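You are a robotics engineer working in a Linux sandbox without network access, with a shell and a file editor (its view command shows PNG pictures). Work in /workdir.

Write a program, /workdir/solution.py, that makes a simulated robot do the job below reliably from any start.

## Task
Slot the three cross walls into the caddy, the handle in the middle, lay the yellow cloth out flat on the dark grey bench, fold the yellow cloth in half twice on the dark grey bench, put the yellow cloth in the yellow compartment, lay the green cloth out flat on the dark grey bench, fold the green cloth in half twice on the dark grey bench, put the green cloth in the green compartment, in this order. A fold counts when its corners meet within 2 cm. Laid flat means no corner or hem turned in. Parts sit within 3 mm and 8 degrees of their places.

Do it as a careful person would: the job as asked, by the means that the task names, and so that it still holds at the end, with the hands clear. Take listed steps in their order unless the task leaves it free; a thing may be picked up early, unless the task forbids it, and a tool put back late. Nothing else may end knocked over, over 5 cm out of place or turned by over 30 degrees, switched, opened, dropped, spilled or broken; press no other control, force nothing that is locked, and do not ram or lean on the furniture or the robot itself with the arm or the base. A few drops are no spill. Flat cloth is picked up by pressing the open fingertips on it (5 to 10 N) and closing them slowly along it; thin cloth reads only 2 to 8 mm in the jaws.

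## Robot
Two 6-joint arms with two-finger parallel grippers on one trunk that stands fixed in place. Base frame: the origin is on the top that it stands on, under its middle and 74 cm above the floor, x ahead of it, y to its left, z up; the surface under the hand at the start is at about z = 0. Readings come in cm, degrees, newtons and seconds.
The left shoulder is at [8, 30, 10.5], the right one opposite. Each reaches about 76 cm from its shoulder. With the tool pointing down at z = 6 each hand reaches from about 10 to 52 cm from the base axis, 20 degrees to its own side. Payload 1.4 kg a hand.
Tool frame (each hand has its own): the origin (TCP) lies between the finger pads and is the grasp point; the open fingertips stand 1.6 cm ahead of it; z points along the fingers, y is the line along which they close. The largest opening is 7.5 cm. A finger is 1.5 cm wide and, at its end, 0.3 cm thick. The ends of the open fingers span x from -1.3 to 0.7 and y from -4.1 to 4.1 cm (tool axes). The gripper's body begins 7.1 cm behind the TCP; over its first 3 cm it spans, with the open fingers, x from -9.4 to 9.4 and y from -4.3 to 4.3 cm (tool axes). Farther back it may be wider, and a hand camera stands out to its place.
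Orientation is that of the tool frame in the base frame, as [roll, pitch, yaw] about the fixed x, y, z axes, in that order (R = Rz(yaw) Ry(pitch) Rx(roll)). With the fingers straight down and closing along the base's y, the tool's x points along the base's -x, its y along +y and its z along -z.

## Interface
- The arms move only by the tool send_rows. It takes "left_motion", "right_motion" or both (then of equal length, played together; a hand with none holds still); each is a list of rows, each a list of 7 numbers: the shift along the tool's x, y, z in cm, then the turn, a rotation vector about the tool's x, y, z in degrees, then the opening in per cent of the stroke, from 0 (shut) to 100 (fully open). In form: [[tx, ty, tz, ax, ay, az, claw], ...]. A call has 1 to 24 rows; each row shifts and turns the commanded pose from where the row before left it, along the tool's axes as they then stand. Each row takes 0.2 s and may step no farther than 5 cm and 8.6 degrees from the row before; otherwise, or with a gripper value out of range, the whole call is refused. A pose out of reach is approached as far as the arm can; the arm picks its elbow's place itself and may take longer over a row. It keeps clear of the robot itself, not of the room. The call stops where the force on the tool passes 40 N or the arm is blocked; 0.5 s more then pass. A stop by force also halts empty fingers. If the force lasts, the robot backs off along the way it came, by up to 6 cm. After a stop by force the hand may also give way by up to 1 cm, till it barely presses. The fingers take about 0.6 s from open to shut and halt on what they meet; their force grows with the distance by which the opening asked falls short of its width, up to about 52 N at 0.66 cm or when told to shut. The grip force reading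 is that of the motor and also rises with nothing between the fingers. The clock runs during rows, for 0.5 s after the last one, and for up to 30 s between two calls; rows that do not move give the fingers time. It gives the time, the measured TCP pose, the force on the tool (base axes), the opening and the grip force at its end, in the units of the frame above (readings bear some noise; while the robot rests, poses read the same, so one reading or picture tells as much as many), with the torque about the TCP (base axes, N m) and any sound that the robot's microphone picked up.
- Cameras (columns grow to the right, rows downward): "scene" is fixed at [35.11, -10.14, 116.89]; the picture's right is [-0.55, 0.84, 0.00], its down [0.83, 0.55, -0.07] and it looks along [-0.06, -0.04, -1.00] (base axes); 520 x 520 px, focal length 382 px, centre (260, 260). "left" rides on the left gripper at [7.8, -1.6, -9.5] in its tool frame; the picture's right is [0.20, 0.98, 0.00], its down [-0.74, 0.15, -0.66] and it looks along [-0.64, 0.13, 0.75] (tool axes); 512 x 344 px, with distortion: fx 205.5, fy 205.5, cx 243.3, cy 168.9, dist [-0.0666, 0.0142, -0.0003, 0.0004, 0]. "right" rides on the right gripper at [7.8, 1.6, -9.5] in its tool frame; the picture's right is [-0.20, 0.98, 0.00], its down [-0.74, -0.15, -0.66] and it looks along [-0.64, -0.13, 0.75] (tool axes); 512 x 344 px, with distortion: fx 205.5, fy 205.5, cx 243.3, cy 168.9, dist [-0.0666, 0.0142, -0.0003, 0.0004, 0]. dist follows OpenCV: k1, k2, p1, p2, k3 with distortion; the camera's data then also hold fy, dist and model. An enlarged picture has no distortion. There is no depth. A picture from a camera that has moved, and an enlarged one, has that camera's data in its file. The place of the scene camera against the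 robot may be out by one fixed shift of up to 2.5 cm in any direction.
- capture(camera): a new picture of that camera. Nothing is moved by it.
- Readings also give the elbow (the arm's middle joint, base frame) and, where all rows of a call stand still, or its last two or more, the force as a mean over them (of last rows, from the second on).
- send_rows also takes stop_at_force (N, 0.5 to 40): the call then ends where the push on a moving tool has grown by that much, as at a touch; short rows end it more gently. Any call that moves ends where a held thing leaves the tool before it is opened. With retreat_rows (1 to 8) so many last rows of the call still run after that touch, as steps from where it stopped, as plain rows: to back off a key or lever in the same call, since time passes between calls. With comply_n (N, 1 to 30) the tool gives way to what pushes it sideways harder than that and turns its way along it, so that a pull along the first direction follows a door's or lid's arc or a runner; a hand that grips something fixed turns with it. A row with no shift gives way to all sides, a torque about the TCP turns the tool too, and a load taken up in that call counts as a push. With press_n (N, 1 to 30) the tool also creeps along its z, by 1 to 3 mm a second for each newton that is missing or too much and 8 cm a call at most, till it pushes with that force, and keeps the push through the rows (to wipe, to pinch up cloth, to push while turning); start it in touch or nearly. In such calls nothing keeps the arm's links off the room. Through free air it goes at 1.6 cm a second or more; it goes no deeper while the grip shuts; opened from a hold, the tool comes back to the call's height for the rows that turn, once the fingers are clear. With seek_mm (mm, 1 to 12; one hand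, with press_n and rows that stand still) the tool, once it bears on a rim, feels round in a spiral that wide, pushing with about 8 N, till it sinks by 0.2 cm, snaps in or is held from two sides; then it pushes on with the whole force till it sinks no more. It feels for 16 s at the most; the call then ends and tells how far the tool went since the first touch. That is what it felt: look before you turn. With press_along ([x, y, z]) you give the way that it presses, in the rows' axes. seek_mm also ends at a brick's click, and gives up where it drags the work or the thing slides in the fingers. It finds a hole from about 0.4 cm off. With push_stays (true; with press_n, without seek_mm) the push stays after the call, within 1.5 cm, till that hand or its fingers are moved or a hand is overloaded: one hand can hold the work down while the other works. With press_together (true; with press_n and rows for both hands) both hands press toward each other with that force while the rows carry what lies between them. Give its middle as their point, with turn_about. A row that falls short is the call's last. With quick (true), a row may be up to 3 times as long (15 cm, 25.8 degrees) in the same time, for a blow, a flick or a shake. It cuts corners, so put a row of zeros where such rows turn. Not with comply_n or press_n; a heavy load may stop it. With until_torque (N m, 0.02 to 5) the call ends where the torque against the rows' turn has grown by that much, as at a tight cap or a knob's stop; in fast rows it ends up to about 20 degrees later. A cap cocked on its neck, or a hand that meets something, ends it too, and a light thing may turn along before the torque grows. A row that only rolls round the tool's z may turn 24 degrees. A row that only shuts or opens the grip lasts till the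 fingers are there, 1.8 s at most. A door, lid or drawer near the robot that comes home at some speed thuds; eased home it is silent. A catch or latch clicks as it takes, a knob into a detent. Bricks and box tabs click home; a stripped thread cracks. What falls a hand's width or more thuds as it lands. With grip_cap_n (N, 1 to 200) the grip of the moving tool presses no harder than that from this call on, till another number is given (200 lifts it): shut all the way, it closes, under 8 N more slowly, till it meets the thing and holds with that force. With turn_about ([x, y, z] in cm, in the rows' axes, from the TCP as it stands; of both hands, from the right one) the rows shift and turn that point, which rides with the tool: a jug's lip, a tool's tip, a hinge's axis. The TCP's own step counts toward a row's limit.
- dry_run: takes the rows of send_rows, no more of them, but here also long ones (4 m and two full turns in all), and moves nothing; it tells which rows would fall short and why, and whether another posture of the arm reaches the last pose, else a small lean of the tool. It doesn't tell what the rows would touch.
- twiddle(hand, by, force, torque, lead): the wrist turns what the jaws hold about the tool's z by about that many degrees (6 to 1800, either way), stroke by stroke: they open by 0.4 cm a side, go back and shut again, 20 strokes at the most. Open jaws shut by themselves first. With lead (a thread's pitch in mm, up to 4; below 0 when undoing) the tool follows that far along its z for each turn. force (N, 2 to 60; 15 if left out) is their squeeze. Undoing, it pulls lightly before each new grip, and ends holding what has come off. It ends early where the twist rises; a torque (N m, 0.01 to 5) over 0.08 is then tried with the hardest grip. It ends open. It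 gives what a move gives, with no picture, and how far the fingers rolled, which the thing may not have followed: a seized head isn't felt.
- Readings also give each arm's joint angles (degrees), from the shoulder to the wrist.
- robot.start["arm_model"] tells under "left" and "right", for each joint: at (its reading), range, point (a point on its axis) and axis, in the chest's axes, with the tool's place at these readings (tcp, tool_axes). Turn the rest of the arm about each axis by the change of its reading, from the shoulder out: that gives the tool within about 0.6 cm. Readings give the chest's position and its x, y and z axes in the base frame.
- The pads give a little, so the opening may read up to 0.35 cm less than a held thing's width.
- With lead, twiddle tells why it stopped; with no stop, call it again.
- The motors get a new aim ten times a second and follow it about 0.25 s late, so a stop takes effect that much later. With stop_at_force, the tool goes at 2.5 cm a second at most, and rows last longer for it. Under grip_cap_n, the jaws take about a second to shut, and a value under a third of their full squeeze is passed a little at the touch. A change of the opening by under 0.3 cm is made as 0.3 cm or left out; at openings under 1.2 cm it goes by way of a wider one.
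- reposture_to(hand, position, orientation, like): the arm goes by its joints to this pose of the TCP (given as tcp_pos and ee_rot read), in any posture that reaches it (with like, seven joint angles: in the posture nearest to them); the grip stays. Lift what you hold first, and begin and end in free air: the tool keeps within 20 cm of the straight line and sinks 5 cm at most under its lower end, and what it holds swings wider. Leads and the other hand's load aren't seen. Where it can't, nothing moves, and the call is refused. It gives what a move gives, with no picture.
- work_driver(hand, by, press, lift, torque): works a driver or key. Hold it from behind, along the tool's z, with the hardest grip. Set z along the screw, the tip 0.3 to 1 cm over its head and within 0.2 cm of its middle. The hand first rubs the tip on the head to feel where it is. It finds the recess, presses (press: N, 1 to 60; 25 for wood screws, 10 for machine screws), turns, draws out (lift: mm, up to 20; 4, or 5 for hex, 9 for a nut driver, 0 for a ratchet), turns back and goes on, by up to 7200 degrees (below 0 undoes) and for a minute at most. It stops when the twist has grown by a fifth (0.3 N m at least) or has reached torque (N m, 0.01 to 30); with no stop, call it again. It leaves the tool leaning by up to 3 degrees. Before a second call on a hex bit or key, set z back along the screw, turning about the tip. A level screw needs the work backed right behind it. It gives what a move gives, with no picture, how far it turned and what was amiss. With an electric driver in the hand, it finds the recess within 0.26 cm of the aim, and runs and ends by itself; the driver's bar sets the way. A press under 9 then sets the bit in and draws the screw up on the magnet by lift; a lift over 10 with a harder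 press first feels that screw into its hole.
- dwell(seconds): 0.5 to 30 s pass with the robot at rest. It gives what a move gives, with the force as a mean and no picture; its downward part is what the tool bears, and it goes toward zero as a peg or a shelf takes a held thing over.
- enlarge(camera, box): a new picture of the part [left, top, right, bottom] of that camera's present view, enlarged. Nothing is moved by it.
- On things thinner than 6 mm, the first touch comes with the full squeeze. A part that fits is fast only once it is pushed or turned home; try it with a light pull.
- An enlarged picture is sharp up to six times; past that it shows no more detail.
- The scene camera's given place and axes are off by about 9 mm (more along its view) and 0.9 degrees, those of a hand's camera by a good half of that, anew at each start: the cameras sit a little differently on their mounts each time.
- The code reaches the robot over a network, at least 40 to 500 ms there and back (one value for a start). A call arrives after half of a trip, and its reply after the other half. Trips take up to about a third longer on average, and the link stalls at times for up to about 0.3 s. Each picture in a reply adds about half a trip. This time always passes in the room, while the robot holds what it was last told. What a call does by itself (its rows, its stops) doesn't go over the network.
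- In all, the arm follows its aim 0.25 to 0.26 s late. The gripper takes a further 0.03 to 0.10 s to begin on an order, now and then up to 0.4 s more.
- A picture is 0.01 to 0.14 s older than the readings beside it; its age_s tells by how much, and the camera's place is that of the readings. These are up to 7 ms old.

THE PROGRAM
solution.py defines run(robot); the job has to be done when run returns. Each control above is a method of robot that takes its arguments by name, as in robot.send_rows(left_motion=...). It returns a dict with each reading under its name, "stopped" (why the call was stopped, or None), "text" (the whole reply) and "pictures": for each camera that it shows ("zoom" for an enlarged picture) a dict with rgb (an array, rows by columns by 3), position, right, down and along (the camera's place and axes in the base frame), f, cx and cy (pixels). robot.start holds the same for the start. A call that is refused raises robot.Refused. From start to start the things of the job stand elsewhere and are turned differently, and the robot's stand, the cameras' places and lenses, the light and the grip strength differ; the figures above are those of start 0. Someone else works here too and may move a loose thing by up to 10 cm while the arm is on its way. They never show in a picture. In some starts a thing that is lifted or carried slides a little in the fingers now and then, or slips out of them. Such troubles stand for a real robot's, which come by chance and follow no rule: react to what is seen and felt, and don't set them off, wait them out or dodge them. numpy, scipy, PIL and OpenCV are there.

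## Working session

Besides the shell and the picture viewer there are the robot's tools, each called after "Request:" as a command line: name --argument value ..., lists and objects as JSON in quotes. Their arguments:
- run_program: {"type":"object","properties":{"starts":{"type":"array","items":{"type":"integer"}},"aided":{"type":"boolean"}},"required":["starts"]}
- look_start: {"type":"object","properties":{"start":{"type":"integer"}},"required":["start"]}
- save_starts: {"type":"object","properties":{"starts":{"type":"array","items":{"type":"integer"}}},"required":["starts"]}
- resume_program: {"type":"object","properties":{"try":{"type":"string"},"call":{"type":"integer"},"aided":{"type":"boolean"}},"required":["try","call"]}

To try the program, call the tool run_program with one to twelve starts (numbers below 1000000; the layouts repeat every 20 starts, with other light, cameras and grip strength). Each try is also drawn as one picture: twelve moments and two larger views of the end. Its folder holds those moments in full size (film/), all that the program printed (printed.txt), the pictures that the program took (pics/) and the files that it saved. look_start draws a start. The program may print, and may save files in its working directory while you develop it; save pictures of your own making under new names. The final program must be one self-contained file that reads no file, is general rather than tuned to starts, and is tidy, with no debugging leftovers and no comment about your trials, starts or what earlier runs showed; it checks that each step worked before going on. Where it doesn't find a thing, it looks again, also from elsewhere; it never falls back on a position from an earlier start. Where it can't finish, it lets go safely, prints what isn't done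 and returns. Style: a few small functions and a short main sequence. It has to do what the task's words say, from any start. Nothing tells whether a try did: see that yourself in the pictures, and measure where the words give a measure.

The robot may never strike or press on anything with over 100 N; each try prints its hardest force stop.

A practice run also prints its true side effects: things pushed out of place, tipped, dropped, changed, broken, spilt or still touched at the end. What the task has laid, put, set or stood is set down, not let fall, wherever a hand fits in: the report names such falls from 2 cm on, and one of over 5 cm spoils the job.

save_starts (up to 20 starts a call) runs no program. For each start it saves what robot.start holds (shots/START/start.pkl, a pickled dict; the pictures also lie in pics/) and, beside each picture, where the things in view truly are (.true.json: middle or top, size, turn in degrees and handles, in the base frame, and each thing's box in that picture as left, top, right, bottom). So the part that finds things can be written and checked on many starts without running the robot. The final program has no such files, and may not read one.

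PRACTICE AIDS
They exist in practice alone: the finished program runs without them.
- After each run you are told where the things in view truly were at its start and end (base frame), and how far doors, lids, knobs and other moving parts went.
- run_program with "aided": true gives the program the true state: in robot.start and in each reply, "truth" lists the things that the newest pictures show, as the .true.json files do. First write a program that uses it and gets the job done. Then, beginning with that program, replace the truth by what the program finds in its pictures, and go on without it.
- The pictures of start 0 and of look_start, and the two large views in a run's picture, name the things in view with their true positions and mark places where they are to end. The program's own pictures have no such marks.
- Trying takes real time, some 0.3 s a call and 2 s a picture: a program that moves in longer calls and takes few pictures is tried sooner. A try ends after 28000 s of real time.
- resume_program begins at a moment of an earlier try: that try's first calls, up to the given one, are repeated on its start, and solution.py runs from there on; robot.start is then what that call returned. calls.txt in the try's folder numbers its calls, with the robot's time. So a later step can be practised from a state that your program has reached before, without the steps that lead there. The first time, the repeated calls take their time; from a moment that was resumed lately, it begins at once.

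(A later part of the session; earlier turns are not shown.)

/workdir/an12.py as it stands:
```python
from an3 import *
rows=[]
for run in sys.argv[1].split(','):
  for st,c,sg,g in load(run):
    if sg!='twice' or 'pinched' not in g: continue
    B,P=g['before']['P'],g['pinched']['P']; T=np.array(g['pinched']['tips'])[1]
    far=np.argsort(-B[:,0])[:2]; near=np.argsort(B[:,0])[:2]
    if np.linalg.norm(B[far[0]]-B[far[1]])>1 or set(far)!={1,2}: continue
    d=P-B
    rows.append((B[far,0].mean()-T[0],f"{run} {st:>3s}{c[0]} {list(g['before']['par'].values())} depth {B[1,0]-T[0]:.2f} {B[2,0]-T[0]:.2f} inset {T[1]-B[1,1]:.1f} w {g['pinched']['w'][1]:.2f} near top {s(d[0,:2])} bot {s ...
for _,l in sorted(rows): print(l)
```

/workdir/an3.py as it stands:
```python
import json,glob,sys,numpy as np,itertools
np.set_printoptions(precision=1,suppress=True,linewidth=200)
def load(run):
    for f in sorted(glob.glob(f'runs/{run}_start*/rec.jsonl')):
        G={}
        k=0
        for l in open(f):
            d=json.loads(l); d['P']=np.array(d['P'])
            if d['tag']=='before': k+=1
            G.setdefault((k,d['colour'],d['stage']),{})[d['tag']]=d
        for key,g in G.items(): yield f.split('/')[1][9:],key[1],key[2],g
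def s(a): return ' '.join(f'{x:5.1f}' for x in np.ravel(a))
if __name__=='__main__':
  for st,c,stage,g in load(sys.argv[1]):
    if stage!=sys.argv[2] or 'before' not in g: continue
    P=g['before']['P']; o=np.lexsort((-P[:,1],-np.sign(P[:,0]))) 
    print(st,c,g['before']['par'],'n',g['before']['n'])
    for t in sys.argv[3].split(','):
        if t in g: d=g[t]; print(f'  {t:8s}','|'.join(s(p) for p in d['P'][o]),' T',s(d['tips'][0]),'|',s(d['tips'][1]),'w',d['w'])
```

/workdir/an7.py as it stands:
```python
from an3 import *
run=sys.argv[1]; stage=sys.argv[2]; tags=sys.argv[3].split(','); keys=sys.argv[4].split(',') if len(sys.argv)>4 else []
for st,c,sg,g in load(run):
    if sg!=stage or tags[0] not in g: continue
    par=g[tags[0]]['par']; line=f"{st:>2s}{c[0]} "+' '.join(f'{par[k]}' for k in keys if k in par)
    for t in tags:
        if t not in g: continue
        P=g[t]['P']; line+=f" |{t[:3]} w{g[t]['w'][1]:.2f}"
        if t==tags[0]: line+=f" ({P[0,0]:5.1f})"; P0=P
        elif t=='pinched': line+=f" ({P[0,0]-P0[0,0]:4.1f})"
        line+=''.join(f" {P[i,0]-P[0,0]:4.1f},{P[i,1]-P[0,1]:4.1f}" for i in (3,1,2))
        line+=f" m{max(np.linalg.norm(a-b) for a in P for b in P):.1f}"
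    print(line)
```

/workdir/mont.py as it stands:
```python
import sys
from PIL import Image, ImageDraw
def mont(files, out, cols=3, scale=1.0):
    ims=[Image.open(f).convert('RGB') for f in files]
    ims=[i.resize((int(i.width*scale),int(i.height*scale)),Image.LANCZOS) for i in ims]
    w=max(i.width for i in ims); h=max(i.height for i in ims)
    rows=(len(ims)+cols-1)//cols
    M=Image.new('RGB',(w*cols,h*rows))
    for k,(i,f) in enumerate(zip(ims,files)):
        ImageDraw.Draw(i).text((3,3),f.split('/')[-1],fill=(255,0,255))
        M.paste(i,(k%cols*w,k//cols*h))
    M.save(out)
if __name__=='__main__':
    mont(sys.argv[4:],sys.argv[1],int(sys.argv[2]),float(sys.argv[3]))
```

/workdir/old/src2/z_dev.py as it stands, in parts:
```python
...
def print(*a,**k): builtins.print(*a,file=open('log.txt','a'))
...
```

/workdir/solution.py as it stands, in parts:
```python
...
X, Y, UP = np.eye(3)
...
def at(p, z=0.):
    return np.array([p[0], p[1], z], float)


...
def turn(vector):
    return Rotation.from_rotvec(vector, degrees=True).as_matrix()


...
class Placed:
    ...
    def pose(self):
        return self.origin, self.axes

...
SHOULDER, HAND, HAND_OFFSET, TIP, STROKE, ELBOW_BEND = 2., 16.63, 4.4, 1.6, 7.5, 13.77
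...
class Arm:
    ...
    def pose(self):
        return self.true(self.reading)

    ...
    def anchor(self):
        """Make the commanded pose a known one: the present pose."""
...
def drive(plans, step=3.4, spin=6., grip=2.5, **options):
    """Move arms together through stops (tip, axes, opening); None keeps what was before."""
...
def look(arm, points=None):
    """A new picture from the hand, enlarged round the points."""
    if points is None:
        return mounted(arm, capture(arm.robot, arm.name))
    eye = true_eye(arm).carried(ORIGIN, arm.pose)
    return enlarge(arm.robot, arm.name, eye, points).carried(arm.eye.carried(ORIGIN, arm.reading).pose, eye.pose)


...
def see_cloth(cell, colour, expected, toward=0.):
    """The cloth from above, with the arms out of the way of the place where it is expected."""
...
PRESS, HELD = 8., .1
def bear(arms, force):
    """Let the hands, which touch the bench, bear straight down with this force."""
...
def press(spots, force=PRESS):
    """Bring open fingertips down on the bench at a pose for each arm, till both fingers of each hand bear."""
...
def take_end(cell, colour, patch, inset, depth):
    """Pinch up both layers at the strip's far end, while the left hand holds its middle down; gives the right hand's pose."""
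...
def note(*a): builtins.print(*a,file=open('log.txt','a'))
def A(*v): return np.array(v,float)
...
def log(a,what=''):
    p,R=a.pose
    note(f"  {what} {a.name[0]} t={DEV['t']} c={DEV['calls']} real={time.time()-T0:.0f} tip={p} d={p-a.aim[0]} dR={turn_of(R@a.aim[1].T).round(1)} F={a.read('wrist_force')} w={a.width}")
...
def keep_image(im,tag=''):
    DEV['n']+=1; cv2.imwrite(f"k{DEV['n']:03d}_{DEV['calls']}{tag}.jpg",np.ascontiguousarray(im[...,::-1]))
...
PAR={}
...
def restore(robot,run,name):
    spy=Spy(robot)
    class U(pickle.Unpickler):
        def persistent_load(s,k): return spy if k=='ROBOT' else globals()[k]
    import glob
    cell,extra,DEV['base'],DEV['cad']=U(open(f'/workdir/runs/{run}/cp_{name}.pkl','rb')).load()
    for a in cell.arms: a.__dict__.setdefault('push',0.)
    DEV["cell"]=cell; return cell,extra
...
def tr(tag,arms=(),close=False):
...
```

```bash
cd /workdir; python3 an12.py 061,062 | sed -e "s/\[1, /[/" -e 's/1.5, 1.5, \[0.5, 0.5\], 0, 0.3, 18, 1, 1, //' | cut -c1-200; python3 an7.py 061 twice before,pinched,done inset,depth | cut -c1-200
```

```text
061  21y [2.3, 3.4] depth 2.12 2.11 inset 2.3 w 0.22 near top   1.1  -0.6 bot   0.6  -0.2 | far top  -1.8   0.9  -0.1 bot  -1.2   0.3  -0.1
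062  49y [0.5, 4.2, 3.6, 1.0] depth 2.32 2.42 inset 5.4 w 0.42 near top   1.1  -0.6 bot   0.6  -0.2 | far top  -2.0   0.9   0.5 bot  -3.3   1.3   1.4
061  22y [3.6, 3.4] depth 2.49 2.50 inset 3.9 w 0.26 near top   1.1  -0.0 bot   0.7   0.1 | far top  -1.3   0.9   0.1 bot  -0.6  -0.1   0.0
061  27y [3.6, 3.4] depth 2.58 2.67 inset 3.5 w 0.18 near top   1.6  -1.4 bot   1.3  -1.3 | far top  -2.3   1.8   3.0 bot  -0.7   1.0   0.2
061  29y [3.6, 3.4] depth 2.73 2.63 inset 3.6 w 0.26 near top   1.0  -0.5 bot   0.8  -0.3 | far top  -2.7   3.6   3.3 bot  -2.4   0.6   0.1
061  23y [2.3, 3.4] depth 2.43 3.07 inset 2.5 w 0.17 near top  -0.9   0.3 bot  -0.2   0.1 | far top  -2.7  -0.8   1.4 bot  -1.9  -1.1   0.0
061  22g [3.6, 4.2] depth 2.84 2.70 inset 3.6 w 0.45 near top   0.6  -0.4 bot   0.4  -0.2 | far top  -2.1   0.2   0.3 bot  -2.7   0.1  -0.1
061  23g [3.6, 3.4] depth 2.99 2.70 inset 3.4 w 0.36 near top   1.0  -0.2 bot   0.6  -0.2 | far top  -1.8   0.8   0.7 bot  -1.0   0.0   0.4
062  49g [0.5, 4.2, 2.5, 1.5] depth 2.74 3.04 inset 2.8 w 0.19 near top   1.0  -0.9 bot   0.7  -0.6 | far top  -1.8   0.6   0.4 bot  -3.2   0.3   0.0
061  29g [2.3, 4.2] depth 2.98 3.06 inset 2.2 w 0.45 near top   1.0  -0.7 bot   0.9  -0.5 | far top  -2.7  -0.0   0.2 bot  -2.8  -0.0   0.0
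061  31g [2.3, 3.4] depth 3.14 3.22 inset 1.8 w 0.20 near top   1.2  -0.8 bot   0.7  -0.6 | far top  -2.4   0.4   1.0 bot  -2.6   0.2   0.2
062  33y [0.5, 4.5, 3.6, 1.0] depth 3.23 3.31 inset 4.3 w 0.49 near top   0.8  -0.5 bot   0.4  -0.2 | far top  -2.5   0.6   0.3 bot  -3.5   0.3   0.0
062  44y [0.9, 4.2, 3.6, 1.5] depth 3.37 3.47 inset 3.6 w 0.18 near top   0.5  -0.2 bot   0.3  -0.1 | far top  -2.6   0.2  -0.1 bot   0.4  -0.1   0.0
061  27g [3.6, 4.2] depth 3.38 3.47 inset 3.4 w 0.45 near top   0.9  -0.4 bot   0.6  -0.4 | far top  -2.3   0.4   0.7 bot  -3.0   0.1   0.0
062  47g [0.5, 4.2, 2.5, 1.0] depth 3.68 3.28 inset 2.6 w 0.20 near top   0.7  -0.3 bot   0.5  -0.3 | far top  -2.6   0.3   0.5 bot  -1.1   1.3   0.0
062  47y [0.5, 4.5, 2.5, 1.0] depth 3.49 3.58 inset 2.6 w 0.48 near top   0.8  -0.5 bot   0.4  -0.2 | far top  -3.0   0.3  -0.1 bot  -3.2   0.2   0.0
062  41g [0.5, 4.5, 3.6, 1.0] depth 3.53 3.58 inset 3.5 w 0.41 near top   0.4  -0.1 bot   0.2  -0.1 | far top  -2.3   0.4   0.4 bot  -3.1   0.2  -0.1
062  52y [0.5, 4.2, 3.6, 1.0] depth 3.54 3.58 inset 3.9 w 0.35 near top   0.4  -0.2 bot   0.2  -0.0 | far top  -2.3   0.6   0.2 bot  -3.3   0.2   0.0
061  20y [3.6, 4.2] depth 3.57 3.56 inset 3.3 w 0.34 near top   0.8  -0.4 bot   0.6  -0.2 | far top  -1.9   0.3   0.3 bot  -2.8   0.2  -0.1
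062  46g [0.5, 4.2, 3.6, 1.5] depth 3.53 3.72 inset 3.6 w 0.34 near top   0.5  -0.2 bot   0.2  -0.1 | far top  -2.1   0.4   0.4 bot  -3.2   0.1  -0.1
062  53y [0.5, 4.2, 2.5, 1.0] depth 3.51 3.79 inset 2.3 w 0.52 near top   1.2  -0.7 bot   0.9  -0.5 | far top  -2.0   0.3   0.8 bot  -3.1  -0.2   0.0
061  30y [3.6, 4.2] depth 3.84 3.64 inset 3.5 w 0.41 near top   2.3  -1.8 bot   1.0  -0.6 | far top  -2.3   0.4   0.7 bot  -2.9  -0.2   0.0
062  41y [0.9, 4.2, 3.6, 1.5] depth 3.78 3.70 inset 3.9 w 0.52 near top   0.3  -0.1 bot   0.1  -0.1 | far top  -2.0   1.0   0.5 bot  -2.4   0.3   0.0
061  30g [3.6, 4.2] depth 3.75 3.74 inset 3.5 w 0.43 near top   0.8  -0.3 bot   0.5  -0.1 | far top  -2.5   0.1   0.3 bot  -3.3  -0.1   0.0
061  31y [3.6, 4.2] depth 3.98 3.87 inset 3.3 w 0.46 near top   1.1  -0.5 bot   0.8  -0.3 | far top  -2.2   0.3   0.7 bot  -3.0  -0.0   0.0
062  32y [0.5, 4.5, 2.5, 1.0] depth 3.90 3.99 inset 3.2 w 0.31 near top   0.7  -0.4 bot   0.3  -0.2 | far top  -2.6   0.7   0.5 bot  -3.5   0.7  -0.1
062  40g [0.9, 4.5, 3.6, 1.5] depth 3.91 4.00 inset 3.7 w 0.20 near top   1.9  -1.5 bot   1.1  -1.0 | far top  -3.7   0.7   1.6 bot   0.4   0.8   0.0
062  40y [0.9, 4.2, 2.5, 1.5] depth 3.97 3.97 inset 2.7 w 0.41 near top  -0.1   0.1 bot  -0.2   0.0 | far top  -2.3   1.0   0.4 bot  -2.8   0.2   0.0
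062  46y [0.9, 4.5, 2.5, 1.5] depth 4.04 3.93 inset 2.5 w 0.40 near top   0.2  -0.1 bot   0.1   0.0 | far top  -2.7   0.7   0.6 bot  -3.3  -0.1  -0.1
062  44g [0.9, 4.5, 2.5, 1.5] depth 4.26 3.85 inset 2.4 w 0.18 near top   0.7  -0.5 bot   0.4  -0.4 | far top  -3.3   0.1   0.3 bot  -0.6  -0.3   0.0
062  48y [0.9, 4.5, 2.5, 1.0] depth 3.74 4.39 inset 2.6 w 0.22 near top  -0.2  -0.2 bot   0.1  -0.0 | far top  -2.4   0.3   0.2 bot  -0.4  -0.5   0.0
20y 3.6 4.2 |bef w4.87 (-13.8)  0.4, 0.7 27.9, 0.9 27.9, 1.1 m27.9 |pin w0.34 ( 0.8)  0.2, 0.9 25.2, 1.6 24.3, 1.7 m25.2 |don w2.99  0.5, 0.9  0.9, 0.1  1.7, 0.2 m1.9
20g 2.3 4.2 |bef w4.90 (-13.8)  0.6, 0.5 27.4, 0.5 27.3, 4.2 m27.7 |pin w0.18 ( 0.5)  0.3, 0.8 23.7, 1.1 25.4, 5.1 m26.0 |don w2.96  0.6, 0.7  3.9, 0.2 27.2, 2.5 m27.3
21y 2.3 3.4 |bef w4.10 (-14.2)  0.5, 0.7 27.9, 0.2 27.9, 0.4 m27.9 |pin w0.22 ( 1.1) -0.0, 1.1 24.9, 1.7 25.6, 1.2 m25.6 |don w3.02  1.0, 0.6  4.2,-0.5 25.5,-5.1 m26.0
21g 2.3 4.2 |bef w4.91 (-14.3)  1.4, 0.3 27.7, 0.1 27.7, 3.8 m27.9 |pin w0.29 ( 0.8)  1.1, 0.5 24.0, 0.7 25.3, 3.1 m25.5 |don w3.00  1.5, 0.5  0.4, 1.4  4.3, 3.5 m6.0
22y 3.6 3.4 |bef w4.10 (-14.8)  0.6, 0.8 28.2, 0.0 28.2, 0.5 m28.2 |pin w0.26 ( 1.1)  0.2, 0.9 25.8, 0.9 26.5, 0.4 m26.5 |don w3.01  0.6, 0.9  0.2, 0.5  8.2,-0.9 m8.2
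22g 3.6 4.2 |bef w4.90 (-14.7)  0.4, 0.8 27.9,-0.0 27.7, 0.3 m27.9 |pin w0.45 ( 0.6)  0.1, 1.1 25.1, 0.6 24.4, 0.8 m25.2 |don w2.98  0.2, 1.1  0.7, 0.0  1.3, 0.2 m1.6
23y 2.3 3.4 |bef w4.09 (-12.9)  0.1, 2.7 25.2,-0.2 25.9, 0.2 m25.9 |pin w0.17 (-0.9)  0.8, 2.5 23.4,-1.3 24.8,-1.2 m24.8 |don w3.02  2.0, 1.8  4.3,-1.6 24.0,-4.6 m24.5
23g 3.6 3.4 |bef w4.09 (-14.4)  0.3, 1.3 28.0, 0.4 27.8, 0.7 m28.1 |pin w0.36 ( 1.0) -0.1, 1.3 25.3, 1.5 25.8, 1.0 m25.9 |don w3.02 -0.0, 1.4 -0.2,-0.1  1.2,-0.7 m2.4
25y 3.6 4.2 |bef w4.90 (-13.5)  0.3, 1.0 27.6, 1.0 27.2, 4.7 m27.6 |pin w0.28 ( 2.8) -1.1, 2.2 22.6, 4.0 21.4, 7.1 m23.8 |don w3.02  0.1, 2.0  3.1,-0.1  5.4, 1.6 m5.7
25g 2.3 3.4 |bef w4.12 (-13.7)  0.5, 4.2 28.0, 0.8 27.8, 4.7 m28.2 |pin w0.17 ( 0.8)  0.1, 4.9 24.8, 2.1 26.2, 5.4 m26.8 |don w3.02  0.3, 4.9  3.9, 0.9 26.9, 2.8 m27.0
26y 3.6 4.2 |bef w4.91 (-14.3)  0.5, 1.0 27.6, 0.5 27.5, 4.1 m27.8 |pin w0.31 ( 0.5)  0.5, 1.0 24.2, 2.0 23.8, 4.1 m24.4 |don w3.02  1.2, 0.8  1.8,-0.0  3.1, 3.3 m4.6
26g 3.6 4.2 |bef w4.90 (-14.2)  0.5, 0.8 27.5, 0.5 27.4, 4.2 m27.7 |pin w0.32 ( 0.4)  0.4, 0.9 24.9, 1.2 24.0, 4.6 m24.9 |don w3.02  0.6, 0.7  1.3, 0.1  3.4, 2.8 m4.6
27y 3.6 3.4 |bef w4.06 (-14.4)  0.4, 1.1 28.1, 0.5 28.2, 0.9 m28.2 |pin w0.18 ( 1.6)  0.1, 1.2 24.1, 3.8 25.8, 3.3 m26.1 |don w2.98  0.5, 1.1  1.3, 2.8 21.4, 0.5 m21.4
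27g 3.6 4.2 |bef w4.90 (-14.4)  0.4, 1.0 28.1, 0.4 28.2, 0.6 m28.2 |pin w0.45 ( 0.9)  0.1, 1.0 24.9, 1.2 24.3, 1.1 m24.9 |don w2.98  0.4, 1.0  1.1, 0.4  2.0, 0.3 m2.3
29y 3.6 3.4 |bef w4.10 (-14.4)  0.3, 0.9 27.8, 0.5 27.7, 0.9 m27.8 |pin w0.26 ( 1.0)  0.1, 1.1 24.1, 4.6 24.3, 2.0 m24.8 |don w3.04  1.0, 0.6  0.6, 0.8  2.6, 1.2 m2.9
29g 2.3 4.2 |bef w4.90 (-14.7)  0.6, 0.8 28.0, 0.0 28.1, 0.5 m28.1 |pin w0.45 ( 1.0)  0.5, 1.0 24.3, 0.7 24.3, 1.2 m24.3 |don w3.04  0.6, 0.9  0.5, 0.1  1.0, 0.5 m1.5
30y 3.6 4.2 |bef w4.86 (-14.1)  0.2, 1.1 28.1, 0.6 27.9, 0.6 m28.1 |pin w0.41 ( 2.3) -1.1, 2.4 23.5, 2.8 22.7, 2.2 m24.6 |don w2.97 -0.9, 2.6 -0.5,-0.3  0.9,-0.6 m3.6
30g 3.6 4.2 |bef w4.89 (-14.4)  0.5, 0.7 28.2, 0.4 28.2, 0.7 m28.2 |pin w0.43 ( 0.8)  0.2, 0.9 24.9, 0.8 24.1, 0.8 m24.9 |don w2.97  0.5, 0.9  0.7, 0.1  1.4, 0.3 m1.7
31y 3.6 4.2 |bef w4.91 (-13.8)  0.2, 0.9 28.1, 0.8 28.0, 0.9 m28.1 |pin w0.46 ( 1.1) -0.1, 1.1 24.8, 1.6 23.9, 1.4 m24.8 |don w2.99  0.3, 1.0  1.1, 0.2  2.4,-0.0 m2.5
31g 2.3 3.4 |bef w4.09 (-13.8)  0.5, 1.0 28.2, 0.9 28.3, 1.1 m28.3 |pin w0.20 ( 1.2)  0.1, 1.3 24.6, 2.1 24.5, 2.2 m24.7 |don w2.99  0.5, 1.2  0.9, 0.7  2.4, 1.2 m2.7
34y 2.3 4.2 |bef w4.90 (-14.3)  0.6, 0.9 27.4, 0.4 27.5, 4.3 m27.8 |pin w0.25 ( 0.5)  0.5, 0.9 23.8, 0.9 25.4, 3.1 m25.6 |don w2.98  0.9, 0.7  0.5, 0.6  3.8, 0.8 m4.1
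34g 3.6 4.2 |bef w4.90 (-14.2)  0.5, 0.7 27.4, 0.2 27.3, 3.8 m27.5 |pin w0.34 ( 0.5)  0.5, 0.7 23.8, 2.4 23.7, 4.3 m24.1 |don w3.04  0.8, 0.6  0.6, 0.3  2.1, 3.5 m4.2
35y 2.3 3.4 |bef w4.14 (-13.2)  0.4, 0.8 27.4, 1.1 27.1, 4.8 m27.5 |pin w0.16 ( 0.7)  0.1, 1.1 24.2, 2.0 26.7, 5.1 m27.2 |don w3.04  0.4, 1.0  3.8,-0.1 24.8, 1.7 m25.0
35g 3.6 3.4 |bef w4.12 (-13.3)  0.5, 0.7 27.3, 0.6 27.1, 4.2 m27.5 |pin w0.21 ( 1.0)  0.1, 0.9 24.1, 4.2 24.3, 3.9 m24.7 |don w3.01  0.7, 0.7 -0.0, 0.8  3.1, 3.1 m4.7
```

```bash
cd /workdir; cat > an14.py <<'E'
from an3 import *
for run in sys.argv[1].split(','):
  for st,c,sg,g in load(run):
    if sg!='once' or 'done' not in g: continue
    B=g['before']['P']
    o=[int(np.argmax(B[:,:2]@d)) for d in ([1,-1],[1,1],[-1,1],[-1,-1])]
    line=f"{st:>3s}{c[0]} {o} {list(g['before']['par'].values())}"
    for name,f,n in (('L',1,2),('R',0,3)):
        line+=f' ||{name}'
        for t in ('hung','down','done'):
            D=g[t]['P'][o]; line+=f" {t} {s(D[f]-D[n])}" if t!='done' else f" {t} {s((D[f]-D[n])[:2])} moved {D[f,0]-g['down']['P'][o][f,0]:4.1f} {D[n,0]-g['down']['P'][o][n,0]:4.1f}"
    print(line)
E
python3 an14.py 074 | cut -c1-230
```

```text
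103y [0, 1, 2, 3] [18, 0] ||L hung   0.5   0.3   0.5 down   0.5   0.3   0.5 done   1.0  -0.6 moved -4.1 -4.6 ||R hung   0.6  -0.7  -0.4 down   0.6  -0.7  -0.4 done   2.1  -3.0 moved -6.1 -7.7
105y [0, 1, 2, 3] [18, 0] ||L hung   0.7  -0.1   0.4 down   0.7  -0.1   0.4 done   0.2   0.1 moved -5.5 -5.0 ||R hung   2.1  -0.6  -0.4 down   2.1  -0.6  -0.4 done   0.7  -0.5 moved -5.3 -3.9
105g [0, 1, 2, 3] [18, 0] ||L hung   2.7  -0.2   0.7 down   2.7  -0.2   0.7 done   0.4   0.1 moved -7.7 -5.4 ||R hung  -0.0  -0.4   0.0 down  -0.0  -0.4   0.0 done   0.7  -0.5 moved -5.1 -5.8
106y [0, 1, 2, 3] [5, 0] ||L hung   0.7   0.6   0.5 down   0.7   0.6   0.5 done   0.3   0.2 moved -5.7 -5.3 ||R hung   0.3  -0.8  -0.2 down   0.3  -0.8  -0.2 done   0.9  -0.4 moved -5.2 -5.8
110y [0, 1, 2, 3] [18, 0] ||L hung   0.3   0.1   0.4 down   0.3   0.1   0.4 done   0.4  -0.0 moved -6.2 -6.3 ||R hung   0.8  -0.7  -0.4 down   0.8  -0.7  -0.4 done   0.7  -0.6 moved -5.2 -5.1
112y [0, 1, 2, 3] [18, 0] ||L hung   0.9  -0.1   0.4 down   0.9  -0.1   0.4 done   0.8  -0.4 moved -5.4 -5.3 ||R hung   1.4  -0.7  -0.4 down   1.4  -0.7  -0.4 done   0.4  -0.7 moved -6.5 -5.5
113y [0, 1, 2, 3] [5, 0] ||L hung   0.7   0.1   0.3 down   0.7   0.1   0.3 done   0.3  -0.0 moved -5.2 -4.8 ||R hung   2.5  -0.7  -0.5 down   2.5  -0.7  -0.5 done   0.8  -0.6 moved -6.3 -4.6
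113g [1, 2, 3, 0] [5, 0] ||L hung   1.6   0.5   0.4 down   1.6   0.5   0.4 done   0.1   0.5 moved -6.3 -4.8 ||R hung   2.1   1.0   0.1 down   2.1   1.0   0.1 done   0.0   0.4 moved -6.5 -4.4
114y [0, 1, 2, 3] [18, 0] ||L hung   1.5  -0.1   0.5 down   1.5  -0.1   0.5 done   0.4  -0.1 moved -4.8 -3.7 ||R hung   0.9  -0.7  -0.3 down   0.9  -0.7  -0.3 done   0.7  -0.5 moved -6.6 -6.3
114g [0, 1, 2, 3] [5, 0] ||L hung   1.5   0.1   0.5 down   1.5   0.1   0.5 done   0.1   0.1 moved -5.5 -4.1 ||R hung   0.5  -0.5  -0.3 down   0.5  -0.5  -0.3 done   0.9  -0.3 moved -6.5 -6.9
115y [0, 1, 2, 3] [18, 0] ||L hung   0.9  -0.0   0.3 down   0.9  -0.0   0.3 done   0.4   0.2 moved -4.1 -3.6 ||R hung   0.5  -0.6  -0.6 down   0.5  -0.6  -0.6 done   1.1  -0.3 moved -5.7 -6.3
116y [0, 1, 2, 3] [18, 0] ||L hung   1.3   0.1   0.6 down   1.3   0.1   0.6 done   0.3  -0.1 moved -6.1 -5.1 ||R hung   0.5  -0.7  -0.3 down   0.5  -0.7  -0.3 done   0.7  -0.5 moved -5.8 -6.0
117y [0, 1, 2, 3] [18, 0] ||L hung   0.2   0.5   0.6 down   0.2   0.5   0.6 done   0.2   0.1 moved -5.2 -5.2 ||R hung   0.8  -0.6  -0.3 down   0.8  -0.6  -0.3 done   0.5  -0.6 moved -5.5 -5.2
118y [0, 1, 2, 3] [18, 0] ||L hung   0.3  -0.1   0.5 down   0.3  -0.1   0.5 done   0.5   0.1 moved -6.6 -6.8 ||R hung   0.3  -0.5  -0.2 down   0.3  -0.5  -0.2 done   0.7  -0.5 moved -5.2 -5.6
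119y [0, 1, 2, 3] [5, 0] ||L hung   0.4   0.2   0.6 down   0.4   0.2   0.6 done   0.2   0.1 moved -5.1 -4.9 ||R hung   2.5  -0.8  -0.6 down   2.5  -0.8  -0.6 done   1.0  -0.2 moved -5.9 -4.4
119g [0, 1, 2, 3] [5, 0] ||L hung   1.6   0.3   0.7 down   1.6   0.3   0.7 done   0.6  -0.2 moved -5.7 -4.7 ||R hung   0.4  -0.5  -0.4 down   0.4  -0.5  -0.4 done   0.8  -0.5 moved -5.1 -5.5
```

```bash
cd /workdir; cat > an15.py <<'E'
from an3 import *
rows=[]
for run in sys.argv[1].split(','):
  for st,c,sg,g in load(run):
    if sg!='twice' or 'pinched' not in g: continue
    B,P=g['before']['P'],g['pinched']['P']; T=np.array(g['pinched']['tips'])[1]
    far=np.argsort(-B[:,0])[:2]
    if np.linalg.norm(B[far[0]]-B[far[1]])>1 or set(far)!={1,2} or g['before']['par'].get('depth',4.3)<4 or g['pinched']['w'][1]<.27: continue
    d=P-B
    rows.append((round(B[2,0]-B[1,0],2),round(d[0,0]-d[3,0],1),round(B[far,0].mean()-T[0],1),round(T[1]-B[1,1],1),f"{st}{c[0]}"))
for k,g in itertools.groupby(sorted(rows),key=lambda r:round(r[0]/.15)): print(f'{k*.15:.2f}',' '.join(f'{r[4]}:{r[1]}(d{r[2]})' for r in g))
R=np.array([r[:4] for r in rows]); print(np.corrcoef(R.T).round(2)[1])
E
python3 an15.py 061,062,070,072,074 ; grep -nE "^##|see |PAR" runs/072_start85/log.txt | cut -c1-120 | tail -16; grep -n "" runs/072_start85/calls.txt | sed -n '318,345p' | cut -c1-100
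```

```text
-0.45 62g:0.6(d3.0) 73y:0.1(d3.5) 60g:0.7(d1.6)
-0.30 64g:0.7(d2.9)
-0.15 115y:0.4(d4.3) 114g:0.4(d4.0) 30y:1.2(d3.7) 82y:0.2(d3.6) 106y:0.5(d3.8) 85g:1.5(d4.5) 22g:0.2(d2.8) 82g:0.1(d3.8) 46y:0.1(d4.0) 89g:0.3(d3.7) 91y:0.3(d3.7) 31y:0.3(d3.9) 105g:0.4(d3.9) 105y:0.5(d3.9) 119y:0.7(d3.9) 117y:0.8(d4.3) 41y:0.2(d3.7) 85y:1.2(d4.1)
0.00 118y:0.2(d4.1) 91g:0.3(d2.9) 84y:0.2(d3.4) 20y:0.2(d3.6) 30g:0.3(d3.7) 40y:0.1(d4.0) 80y:0.2(d3.9) 113y:0.2(d2.6) 88y:0.2(d3.1) 110y:0.1(d3.8) 52y:0.2(d3.6) 41g:0.2(d3.6) 90y:0.1(d4.1) 84g:0.5(d2.8)
0.15 29g:0.1(d3.0) 114y:0.2(d3.5) 33y:0.4(d3.3) 61g:0.1(d3.2) 116y:0.2(d4.0) 27g:0.3(d3.4) 47y:0.4(d3.5) 32y:0.4(d3.9) 86g:0.1(d3.6) 87y:0.3(d3.2) 49y:0.5(d2.4) 90g:0.0(d4.0) 66g:0.0(d3.2) 119g:0.7(d4.3) 46g:0.3(d3.6) 89y:0.4(d3.4)
0.30 81y:0.2(d4.4) 53y:0.3(d3.6) 69y:0.3(d3.2)
0.45 72y:0.3(d3.0) 112y:0.2(d4.3)
[-0.3  1.   0.1  0.1]
241:  see green at [ 32.69 -26.28] 0.8 size [29.22 28.85] area 777 sides [27.66 27.95 27.77 27.7 ] fill [0.3  0.29 0.27 
242:## greenflat call 386 t=698.5
243:PAR once {'opening': 5.2, 'bias': 0.1}
261:  see green at [ 24.7 -26.6] 0.0 size [14.4 28.6] area 382 sides [27.65 13.31 27.75 13.41] fill [0.29 0.3  0.31 0.25
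263:## greenonce call 409 t=745.5
265:PAR twice {'depth': 4.3, 'inset': 4, 'beyond': 1.7, 'force': 11, 'gap': 0.7, 'stack': 0, 'toward': 180}
269:  see green at [ 32.28 -18.1 ] -78.6 size [14.43 28.75] area 382 sides [27.37 13.47 27.72 13.72] fill [0.3  0.29 0.3
277:  see green at [ 32.39 -17.27] -85.7 size [14.42 28.86] area 384 sides [27.55 13.55 27.83 13.71] fill [0.29 0.29 0.3
293:  see green at [ 23.67 -19.52] 192.5 size [16.69 14.6 ] area 191 sides [11.92 15.35 13.69 11.56] fill [0.31 0.29 0.3
295:## greentwice call 482 t=874.6
297:PAR in {'depth': 6.4, 'force': 13, 'side': 0, 'gap': 1.0, 'stack': 0.5, 'toward': 180}
303:  see green at [ 18.76 -17.36] 100.8 size [16.6  14.95] area 192 sides [12.31 15.17 13.47 11.52] fill [0.32 0.3  0.3
311:  see green at [ 18.9 -16.7] 90.0 size [16.4 14.8] area 192 sides [12.06 15.45 13.32 11.57] fill [0.28 0.33 0.3  0.3
330:  see green at [ 18.5 -16.2] 90.0 size [16.2 14.4] area 184 sides [10.91 15.85 13.5  11.07] fill [0.27 0.31 0.31 0.3
352:  see green at [ 18.4 -16.2] 90.0 size [15.8 14.2] area 182 sides [11.13 13.87 13.55 11.08] fill [0.4  0.32 0.31 0.3
366:## greenin call 643 t=1141.8
318:318 565.3 s send_rows
319:319 566.2 s reposture_to
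320:320 567.1 s send_rows
321:321 568.0 s reposture_to
322:322 568.9 s send_rows
323:323 569.8 s reposture_to
324:324 572.1 s send_rows
325:325 576.7 s send_rows
326:326 576.9 s enlarge
327:327 577.2 s enlarge
328:328 579.1 s send_rows
329:329 579.4 s capture
330:330 580.5 s enlarge
331:331 586.5 s send_rows
332:332 589.0 s send_rows
333:333 589.9 s send_rows
334:334 591.2 s send_rows
335:335 592.5 s send_rows
336:336 593.8 s send_rows
337:337 595.3 s send_rows
338:338 597.1 s send_rows
339:339 598.6 s send_rows
340:340 599.9 s send_rows
341:341 605.5 s send_rows
342:342 607.6 s send_rows
343:343 607.8 s enlarge
344:344 612.6 s send_rows
345:345 613.7 s send_rows
```

```bash
cd /workdir; ls runs/072_start85/k*c.jpg | tail -9 | tr '\n' ' '; sed -n '436,448p' runs/072_start85/calls.txt; sed -n 277,292p runs/072_start85/log.txt | cut -c1-260; cat e36.py; cat mk.sh
```

```text
runs/072_start85/k084_386c.jpg runs/072_start85/k092_409c.jpg runs/072_start85/k093_421c.jpg runs/072_start85/k094_438c.jpg runs/072_start85/k100_482c.jpg runs/072_start85/k102_498c.jpg runs/072_start85/k103_515c.jpg runs/072_start85/k108_566c.jpg runs/072_start85/k113_616c.jpg 436 801.2 s send_rows
437 803.3 s send_rows
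438 803.5 s enlarge
439 809.3 s send_rows
440 811.6 s send_rows
441 812.7 s send_rows
442 812.9 s capture
443 814.4 s send_rows
444 815.7 s send_rows
445 817.0 s send_rows
446 818.5 s send_rows
447 820.0 s send_rows
448 821.1 s send_rows
  see green at [ 32.39 -17.27] -85.7 size [14.42 28.86] area 384 sides [27.55 13.55 27.83 13.71] fill [0.29 0.29 0.31 0.26] TRUE open 0.53 top 1.2 d [ 0.5  0.9 27.4 27.5 27.8 28. ] corners [ 19.4 -25.5   0.1] [ 47.3 -23.3   0.2] [ 47.1 -22.9   0.1] [ 19.8 -24.
   hem [ 0.24 -0.26] hidden False held True
   before   w [3.01 4.92] d [ 0.5  0.9 27.4 27.5 27.8 28. ] P [-13.6  -7.2   0.1] [14.4 -7.1  0.2] [14.2 -6.7  0.1] [-13.1  -6.5   0.1]
  touch r t=818.5 c=446 real=1406 tip=[ 44.43 -19.41   0.49] d=[ 0.14 -0.01  0.39] dR=[ 0.1 -0.4  0.2] F=[0.6 0.  1.3] w=4.92
  level -0.37 push 11.0 r t=820.0 c=447 real=1409 tip=[ 44.21 -19.4   -0.09] d=[-0.09  0.   -0.19] dR=[-0.   0.2  0.4] F=[ 2.7  0.5 12.5] w=4.9
  level -0.23 push 11.0 r t=821.1 c=448 real=1413 tip=[ 44.17 -19.59  -0.14] d=[-0.13 -0.19 -0.22] dR=[-0.2 -0.   0.2] F=[-1.9  0.  10.5] w=4.9
  level 0.21 push 11.2 r t=822.2 c=449 real=1415 tip=[ 44.15 -19.62  -0.15] d=[-0.15 -0.22 -0.19] dR=[-0.4 -0.1  0.4] F=[-3.8 -1.1  8.4] w=4.9
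  level 0.21 push 12.0 r t=823.2 c=450 real=1418 tip=[ 44.23 -19.48  -0.11] d=[-0.07 -0.08 -0.12] dR=[-0.5  0.4  0.5] F=[ 1.7  2.1 12.1] w=4.9
  level -0.33 push 12.0 r t=824.1 c=451 real=1420 tip=[ 44.19 -19.4   -0.08] d=[-0.11  0.   -0.06] dR=[-0.3  0.2  0.5] F=[ 3.9  1.6 12.2] w=4.9
  level -0.34 push 12.0 r t=825.0 c=452 real=1422 tip=[ 44.18 -19.57  -0.14] d=[-0.12 -0.16 -0.09] dR=[-0.2 -0.   0.4] F=[-0.2  0.7 11. ] w=4.9
  pinched r t=830.5 c=455 real=1440 tip=[ 42.39 -19.67  -0.01] d=[ 0.08 -0.12  0.04] dR=[ 0.  -0.9 -0.3] F=[ 2.9  0.3 10.9] w=0.32
   pinched  w [3.01 0.3 ] d [ 1.2  2.8 23.9 24.5 24.8 25.3] P [-11.7  -9.2   0.1] [12.6 -6.6  1.4] [12.1 -6.7  0.3] [-12.7  -6.6   0.1]
   hem [ 1.16 -0.71] hidden False held False
   hem [ 0.96 -2.21] hidden False held False
   down     w [3.01 0.3 ] d [0.6 3.1 4.3 4.4 4.8 4.9] P [-11.7  -9.6   0.1] [-9.2 -6.6  3.1] [-9.4 -6.7  2.5] [-13.   -6.8   0.1]
   ironed   w [3.01 3.04] d [0.7 2.7 2.8 2.8 3.1 5.1] P [-11.6  -9.6   0.1] [-15.8  -6.8   0.1] [-13.   -7.4   0.4] [-13.   -6.8   0.1]


def run(robot):
    cell,ex,run_,name=resume(robot,[f'{i:03d}' for i in range(62,200)])
    colour=DEV['colour']; DEV['stage']='in'
    try:
        PAR.update(lean=55,pin=5,opening=3.2,force=3,depth=2.2)
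        put_in(cell,colour,ex['p'])
    except Exception: note(traceback.format_exc())
cd /workdir; cat src/[a-y]_*.py src/z_dev.py $1 > solution.py
```

```bash
cd /workdir; cat > e39.py <<'E'


def pinch(spots, way, opening, force=PRESS, least=HELD, stack=0.):
    press(spots, force)
    aims = {arm: arm.aim for arm in spots}
    def sweep(*widths, speed=.35):
        for _ in range(3):
            try:
                return drive({arm: [(tip + (opening - max(width, 1)) / 2 * way,
                                     turn(np.degrees(stack / max(width, 2) - stack / opening) * np.cross(way, UP)) @ axes, width)
                                    for width in widths] for arm, (tip, axes) in aims.items()}, step=.5, grip=speed)
            except Slipped:
                for arm in spots:
                    arm.opening = min(arm.opening, arm.width)
                bear(spots, force)
                widths = widths[-1:]
    def rec(t):
        for arm in spots:
            p=arm.pose[0]; keep_image(look(arm,np.array([p+A(x,y,z) for x in (-4,4) for y in (-5,1) for z in (0,2)])).rgb,'z'); log(arm,t); tr(t)
    rec('pressed')
    for w in PAR['widths']:
        sweep(w,speed=.35 if w else STROKE); rec(f'w{w}')
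    held = {arm: (at(arm.pose[0], tip[2]), axes) for arm, (tip, axes) in spots.items()}
    bear(spots, 0); rec('free')
    return held
def back(robot,run_,name):
    cell,ex=restore(robot,run_,name); DEV['colour']='green' if 'green' in name else 'yellow'
    for a in cell.arms: a.reply=robot.start; a.opening=a.width; a.anchor()
    return cell,ex
def run(robot):
    try:
        cell,ex=back(robot,'072_start85','greenonce'); DEV['stage']='twice'; colour='green'
        PAR.update(pin=0,widths=(4,3,2.2,1.6,1.2,0))
        place=at([32.5,-17]); patch=see_cloth(cell,colour,place,-90); DEV['F'] = (patch.origin, patch.angle + 90)
        take_end(cell,colour,patch,4,4.3)
    except Exception: note(traceback.format_exc())
E
bash mk.sh e39.py; python3 -m py_compile solution.py
```

```text
(no output)
```

Request:
resume_program --try "072_start85" --call 437 --aided true

```text
start 85: the program ran to its end; ended at 840 s after 34 calls; force stops 0; side effects: green cloth is still touched; picture: runs/076_start85/film.png
truly, at the start (base frame, cm): end wall middle [32.7, -21.4, 2.3], turned -143.0 degrees; handle wall middle [30.7, -18.9, 3.6], turned -143.0 degrees; end wall middle [28.8, -16.3, 2.3], turned -143.0 degrees; yellow cloth middle [34.2, -58.8, 0.0], its own corners [[49.8, -72.3, 0.1], [47.8, -44.3, 0.1], [19.5, -45.8, 0.1], [21.5, -73.8, 0.1]], 100% lying open; yellow compartment top [35.4, 5.5, 0.5], turned 90.0 degrees; green cloth middle [7.6, -63.2, 0.1], its own corners [[24.2, -75.3, 0.1], [19.9, -47.5, 0.2], [-8.2, -51.5, 0.1], [-3.8, -79.3, 0.1]], 100% lying open; green compartment top [16.6, 5.5, 0.5], turned 90.0 degrees; wall rest middle [30.7, -18.9, 0.8], turned 127.0 degrees; cloth caddy middle [26.0, 5.5, 2.0], turned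 90.0 degrees
truly, at the end (base frame, cm): end wall middle [44.7, 5.5, 2.3], turned -90.0 degrees; handle wall middle [25.9, 5.5, 3.6], turned -90.0 degrees; end wall middle [7.1, 5.5, 2.3], turned -90.0 degrees; yellow cloth middle [36.6, 7.0, 1.2], its own corners [[41.1, 13.0, 1.3], [42.1, 14.5, 0.6], [41.5, 13.7, 2.4], [40.4, 11.1, 0.6]], 27% lying open; yellow compartment top [35.3, 5.5, 0.5], turned 90.0 degrees; green cloth middle [32.7, -17.8, 0.4], its own corners [[19.8, -26.5, 0.1], [45.2, -21.6, 1.8], [45.1, -21.2, 1.4], [19.2, -24.6, 0.1]], 48% lying open; green compartment top [16.5, 5.5, 0.5], turned 90.0 degrees; cloth caddy middle [25.9, 5.5, 2.0], turned 90.0 degrees
```

```bash
cd /workdir; cut -c1-200 runs/076_start85/log.txt | sed 's/t=[0-9.]* c=[0-9]* real=[0-9]*//'; python3 mont.py v/m.png 3 .9 runs/076_start85/k*z.jpg
```

```text
  see green at [ 32.29 -17.29] -85.7 size [14.43 29.07] area 384 sides [27.65 13.55 27.75 13.65] fill [0.29 0.29 0.33 0.25] TRUE open 0.53 top 1.2 d [ 0.5  0.9 27.4 27.5 27.8 28. ] corners [ 19.4 -25.
   hem [ 0.24 -0.26] hidden False held True
   before   w [3.01 4.92] d [ 0.5  0.9 27.4 27.5 27.8 28. ] P [-13.5  -7.2   0.1] [14.5 -7.1  0.2] [14.3 -6.7  0.1] [-13.1  -6.4   0.1]
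  touch r  tip=[ 44.4  -19.34   0.42] d=[0.11 0.06 0.32] dR=[ 0.3 -0.4  0.3] F=[-0.3  1.   1.7] w=4.92
  level -0.25 push 11.0 r  tip=[ 44.34 -19.25  -0.09] d=[ 0.05  0.15 -0.19] dR=[ 0.5 -0.1  0.2] F=[ 0.6 -0.4 11.8] w=4.9
  level -0.29 push 11.0 r  tip=[ 44.36 -19.45  -0.13] d=[ 0.06 -0.05 -0.2 ] dR=[ 0.4 -0.5  0.2] F=[-2.2  0.2 11.3] w=4.9
  level 0.24 push 11.0 r  tip=[ 44.36 -19.48  -0.14] d=[ 0.06 -0.08 -0.18] dR=[-0.1 -0.   0.2] F=[-4.9 -1.1  9.3] w=4.9
  level 0.24 push 11.6 r  tip=[ 44.38 -19.31  -0.09] d=[ 0.08  0.1  -0.11] dR=[-0.2  0.5  0.4] F=[ 2.6  1.  12. ] w=4.9
  level -0.37 push 11.6 r  tip=[ 44.37 -19.3   -0.06] d=[ 0.07  0.1  -0.04] dR=[ 0.2 -0.3  0.4] F=[ 4.6  2.  11.4] w=4.9
  level -0.25 push 11.6 r  tip=[ 44.36 -19.42  -0.11] d=[ 0.07 -0.01 -0.06] dR=[ 0.2 -0.4  0.3] F=[-0.5 -0.6 10.3] w=4.9
  pressed r  tip=[ 44.36 -19.42  -0.11] d=[ 0.07 -0.01 -0.06] dR=[ 0.2 -0.4  0.3] F=[-0.5 -0.6 10.3] w=4.9
   pressed  w [3.01 4.9 ] d [ 0.4  0.9 27.4 27.4 27.8 27.9] P [-13.5  -7.2   0.1] [14.4 -7.1  0.2] [14.3 -6.7  0.1] [-13.1  -6.4   0.1]
  w4 r  tip=[ 43.93 -19.32  -0.09] d=[ 0.13  0.12 -0.04] dR=[ 0.2 -0.3  0.1] F=[ 4.8  1.6 10.9] w=4.04
   w4       w [3.01 4.04] d [ 0.4  0.9 27.5 27.5 27.9 28. ] P [-13.5  -7.2   0.1] [14.5 -7.1  0.2] [14.4 -6.7  0.1] [-13.1  -6.4   0.1]
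  w3 r  tip=[ 43.32 -19.47  -0.07] d=[ 0.02  0.01 -0.02] dR=[ 0.3 -0.4 -0. ] F=[ 5.9  1.1 10.7] w=2.86
   w3       w [3.01 2.86] d [ 0.6  0.9 27.1 27.1 27.5 27.5] P [-13.5  -7.2   0.1] [14.  -7.   0.5] [14.  -6.6  0.1] [-13.1  -6.4   0.1]
  w2.2 r  tip=[ 42.96 -19.49  -0.1 ] d=[ 0.06  0.02 -0.06] dR=[ 0.2 -0.6 -0.2] F=[-2.3 -2.6  6.6] w=2.04
   w2.2     w [3.01 2.04] d [ 0.8  0.9 27.  27.2 27.6 27.8] P [-13.5  -7.2   0.1] [14.  -6.3  0.9] [14.3 -6.2  0.1] [-13.   -6.5   0.1]
  w1.6 r  tip=[ 42.68 -19.5   -0.06] d=[ 0.08  0.03 -0.01] dR=[ 0.2 -0.5 -0.2] F=[4.2 0.8 9.4] w=1.41
   w1.6     w [3.01 1.41] d [ 0.9  1.  26.9 27.  27.4 27.5] P [-13.4  -7.2   0.1] [14.  -6.1  1.1] [14.1 -6.2  0.1] [-13.   -6.5   0.1]
  w1.2 r  tip=[ 42.56 -19.47  -0.04] d=[0.16 0.08 0.01] dR=[ 0.3 -0.5 -0.3] F=[ 4.4  0.1 11. ] w=1.09
   w1.2     w [3.01 1.09] d [ 0.5  0.9 26.9 27.1 27.4 27.6] P [-13.4  -7.2   0.1] [13.9 -5.6  0.5] [14.2 -5.8  0.1] [-13.   -6.5   0.1]
  w0 r  tip=[ 42.28 -19.55  -0.01] d=[-0.02  0.01  0.03] dR=[ 0.3 -0.4 -0.3] F=[ 5.4  0.8 11.1] w=0.3
   w0       w [3.01 0.3 ] d [ 0.6  1.9 25.9 26.  26.2 26.3] P [-12.4  -8.4   0.1] [13.4 -5.6  1.8] [13.2 -5.2  1.4] [-12.9  -6.6   0.1]
  free r  tip=[ 42.24 -19.57   0.18] d=[-0.06 -0.02  0.23] dR=[ 0.2 -0.4 -0.3] F=[0.7 0.  2.9] w=0.3
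   free     w [3.01 0.3 ] d [ 0.6  1.9 25.9 25.9 26.2 26.2] P [-12.4  -8.4   0.1] [13.3 -5.6  1.8] [13.2 -5.2  1.4] [-12.9  -6.6   0.1]
   pinched  w [3.01 0.3 ] d [ 0.6  1.9 25.9 25.9 26.2 26.2] P [-12.4  -8.4   0.1] [13.3 -5.6  1.8] [13.2 -5.2  1.4] [-12.9  -6.6   0.1]
```

View /workdir/v/m.png

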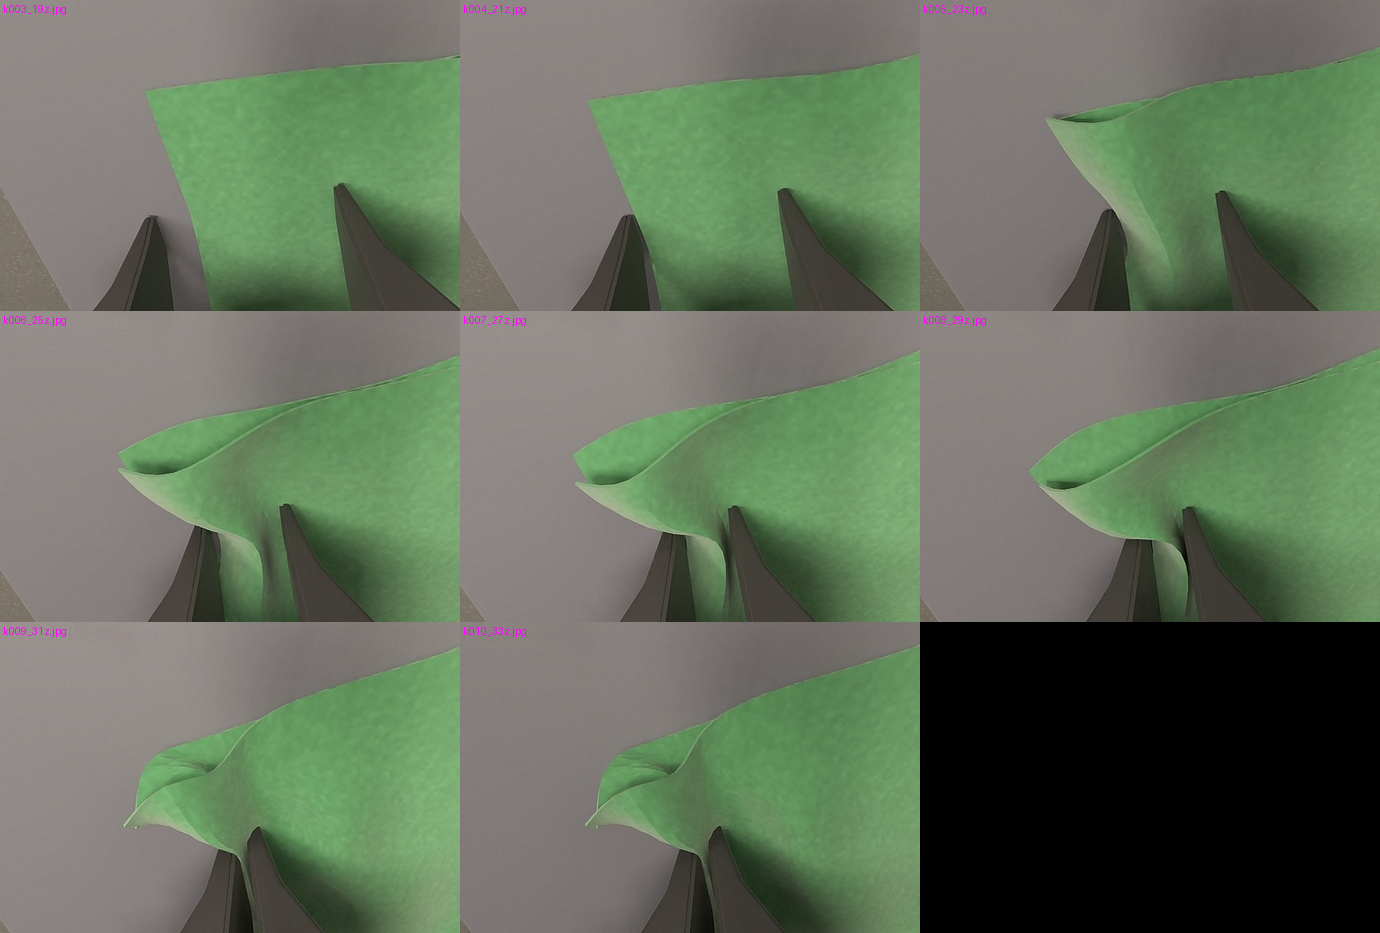

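```bash
cd /workdir; cat > e39.py <<'E'


def pinch(spots, way, opening, force=PRESS, least=HELD, stack=0.):
    press(spots, force)
    aims = {arm: arm.aim for arm in spots}
    def sweep(*widths, speed=.35, **how):
        for _ in range(3):
            try:
                return drive({arm: [(tip + (opening - max(width, PAR['last'])) / 2 * way,
                                     turn(np.degrees(stack / max(width, 2) - stack / opening) * np.cross(way, UP)) @ axes, width)
                                    for width in widths] for arm, (tip, axes) in aims.items()}, step=.5, grip=speed, **how)
            except Slipped:
                for arm in spots:
                    arm.opening = min(arm.opening, arm.width)
                bear(spots, force)
                widths = widths[-1:]
    def rec(t):
        for arm in spots:
            p=arm.pose[0]; keep_image(look(arm,np.array([p+A(x,y,z) for x in (-4,4) for y in (-5,1) for z in (0,2)])).rgb,'z'); log(arm,t); tr(t)
    sweep(*np.linspace(opening, 1.3, 4)[1:]); rec('w1.3')
    if PAR['how']=='cap':
        sweep(0, speed=STROKE, grip_cap_n=PAR['cap']); rec('capped')
        sweep(0, 0, 0); rec('more')
        sweep(0, grip_cap_n=200); rec('full')
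    else:
        for w in (.95,.6,.25,0): sweep(w, speed=1); rec(f'w{w}')
    held = {arm: (at(arm.pose[0], tip[2]), axes) for arm, (tip, axes) in spots.items()}
    bear(spots, 0)
    return held
def back(robot,run_,name):
    cell,ex=restore(robot,run_,name); DEV['colour']='green' if 'green' in name else 'yellow'
    for a in cell.arms: a.reply=robot.start; a.opening=a.width; a.anchor()
    return cell,ex
def variant(*V):
    import glob
    k=len(glob.glob('/workdir/runs/*_start85'))-BASE; PAR.update(V[k%len(V)]); note('PAR',k,PAR)
def run(robot):
    try:
        cell,ex=back(robot,'072_start85','greenonce'); DEV['stage']='twice'; colour='green'
        PAR.update(pin=0); variant(dict(how='cap',cap=3,last=1),dict(how='steps',last=.4))
        place=at([32.5,-17]); patch=see_cloth(cell,colour,place,-90); DEV['F'] = (patch.origin, patch.angle + 90)
        take_end(cell,colour,patch,4,4.3)
    except Exception: note(traceback.format_exc())
E
echo "BASE=$(ls -d runs/*_start85 | wc -l)" >> e39.py; bash mk.sh e39.py; python3 -m py_compile solution.py; tail -1 e39.py
```

```text
BASE=3
```

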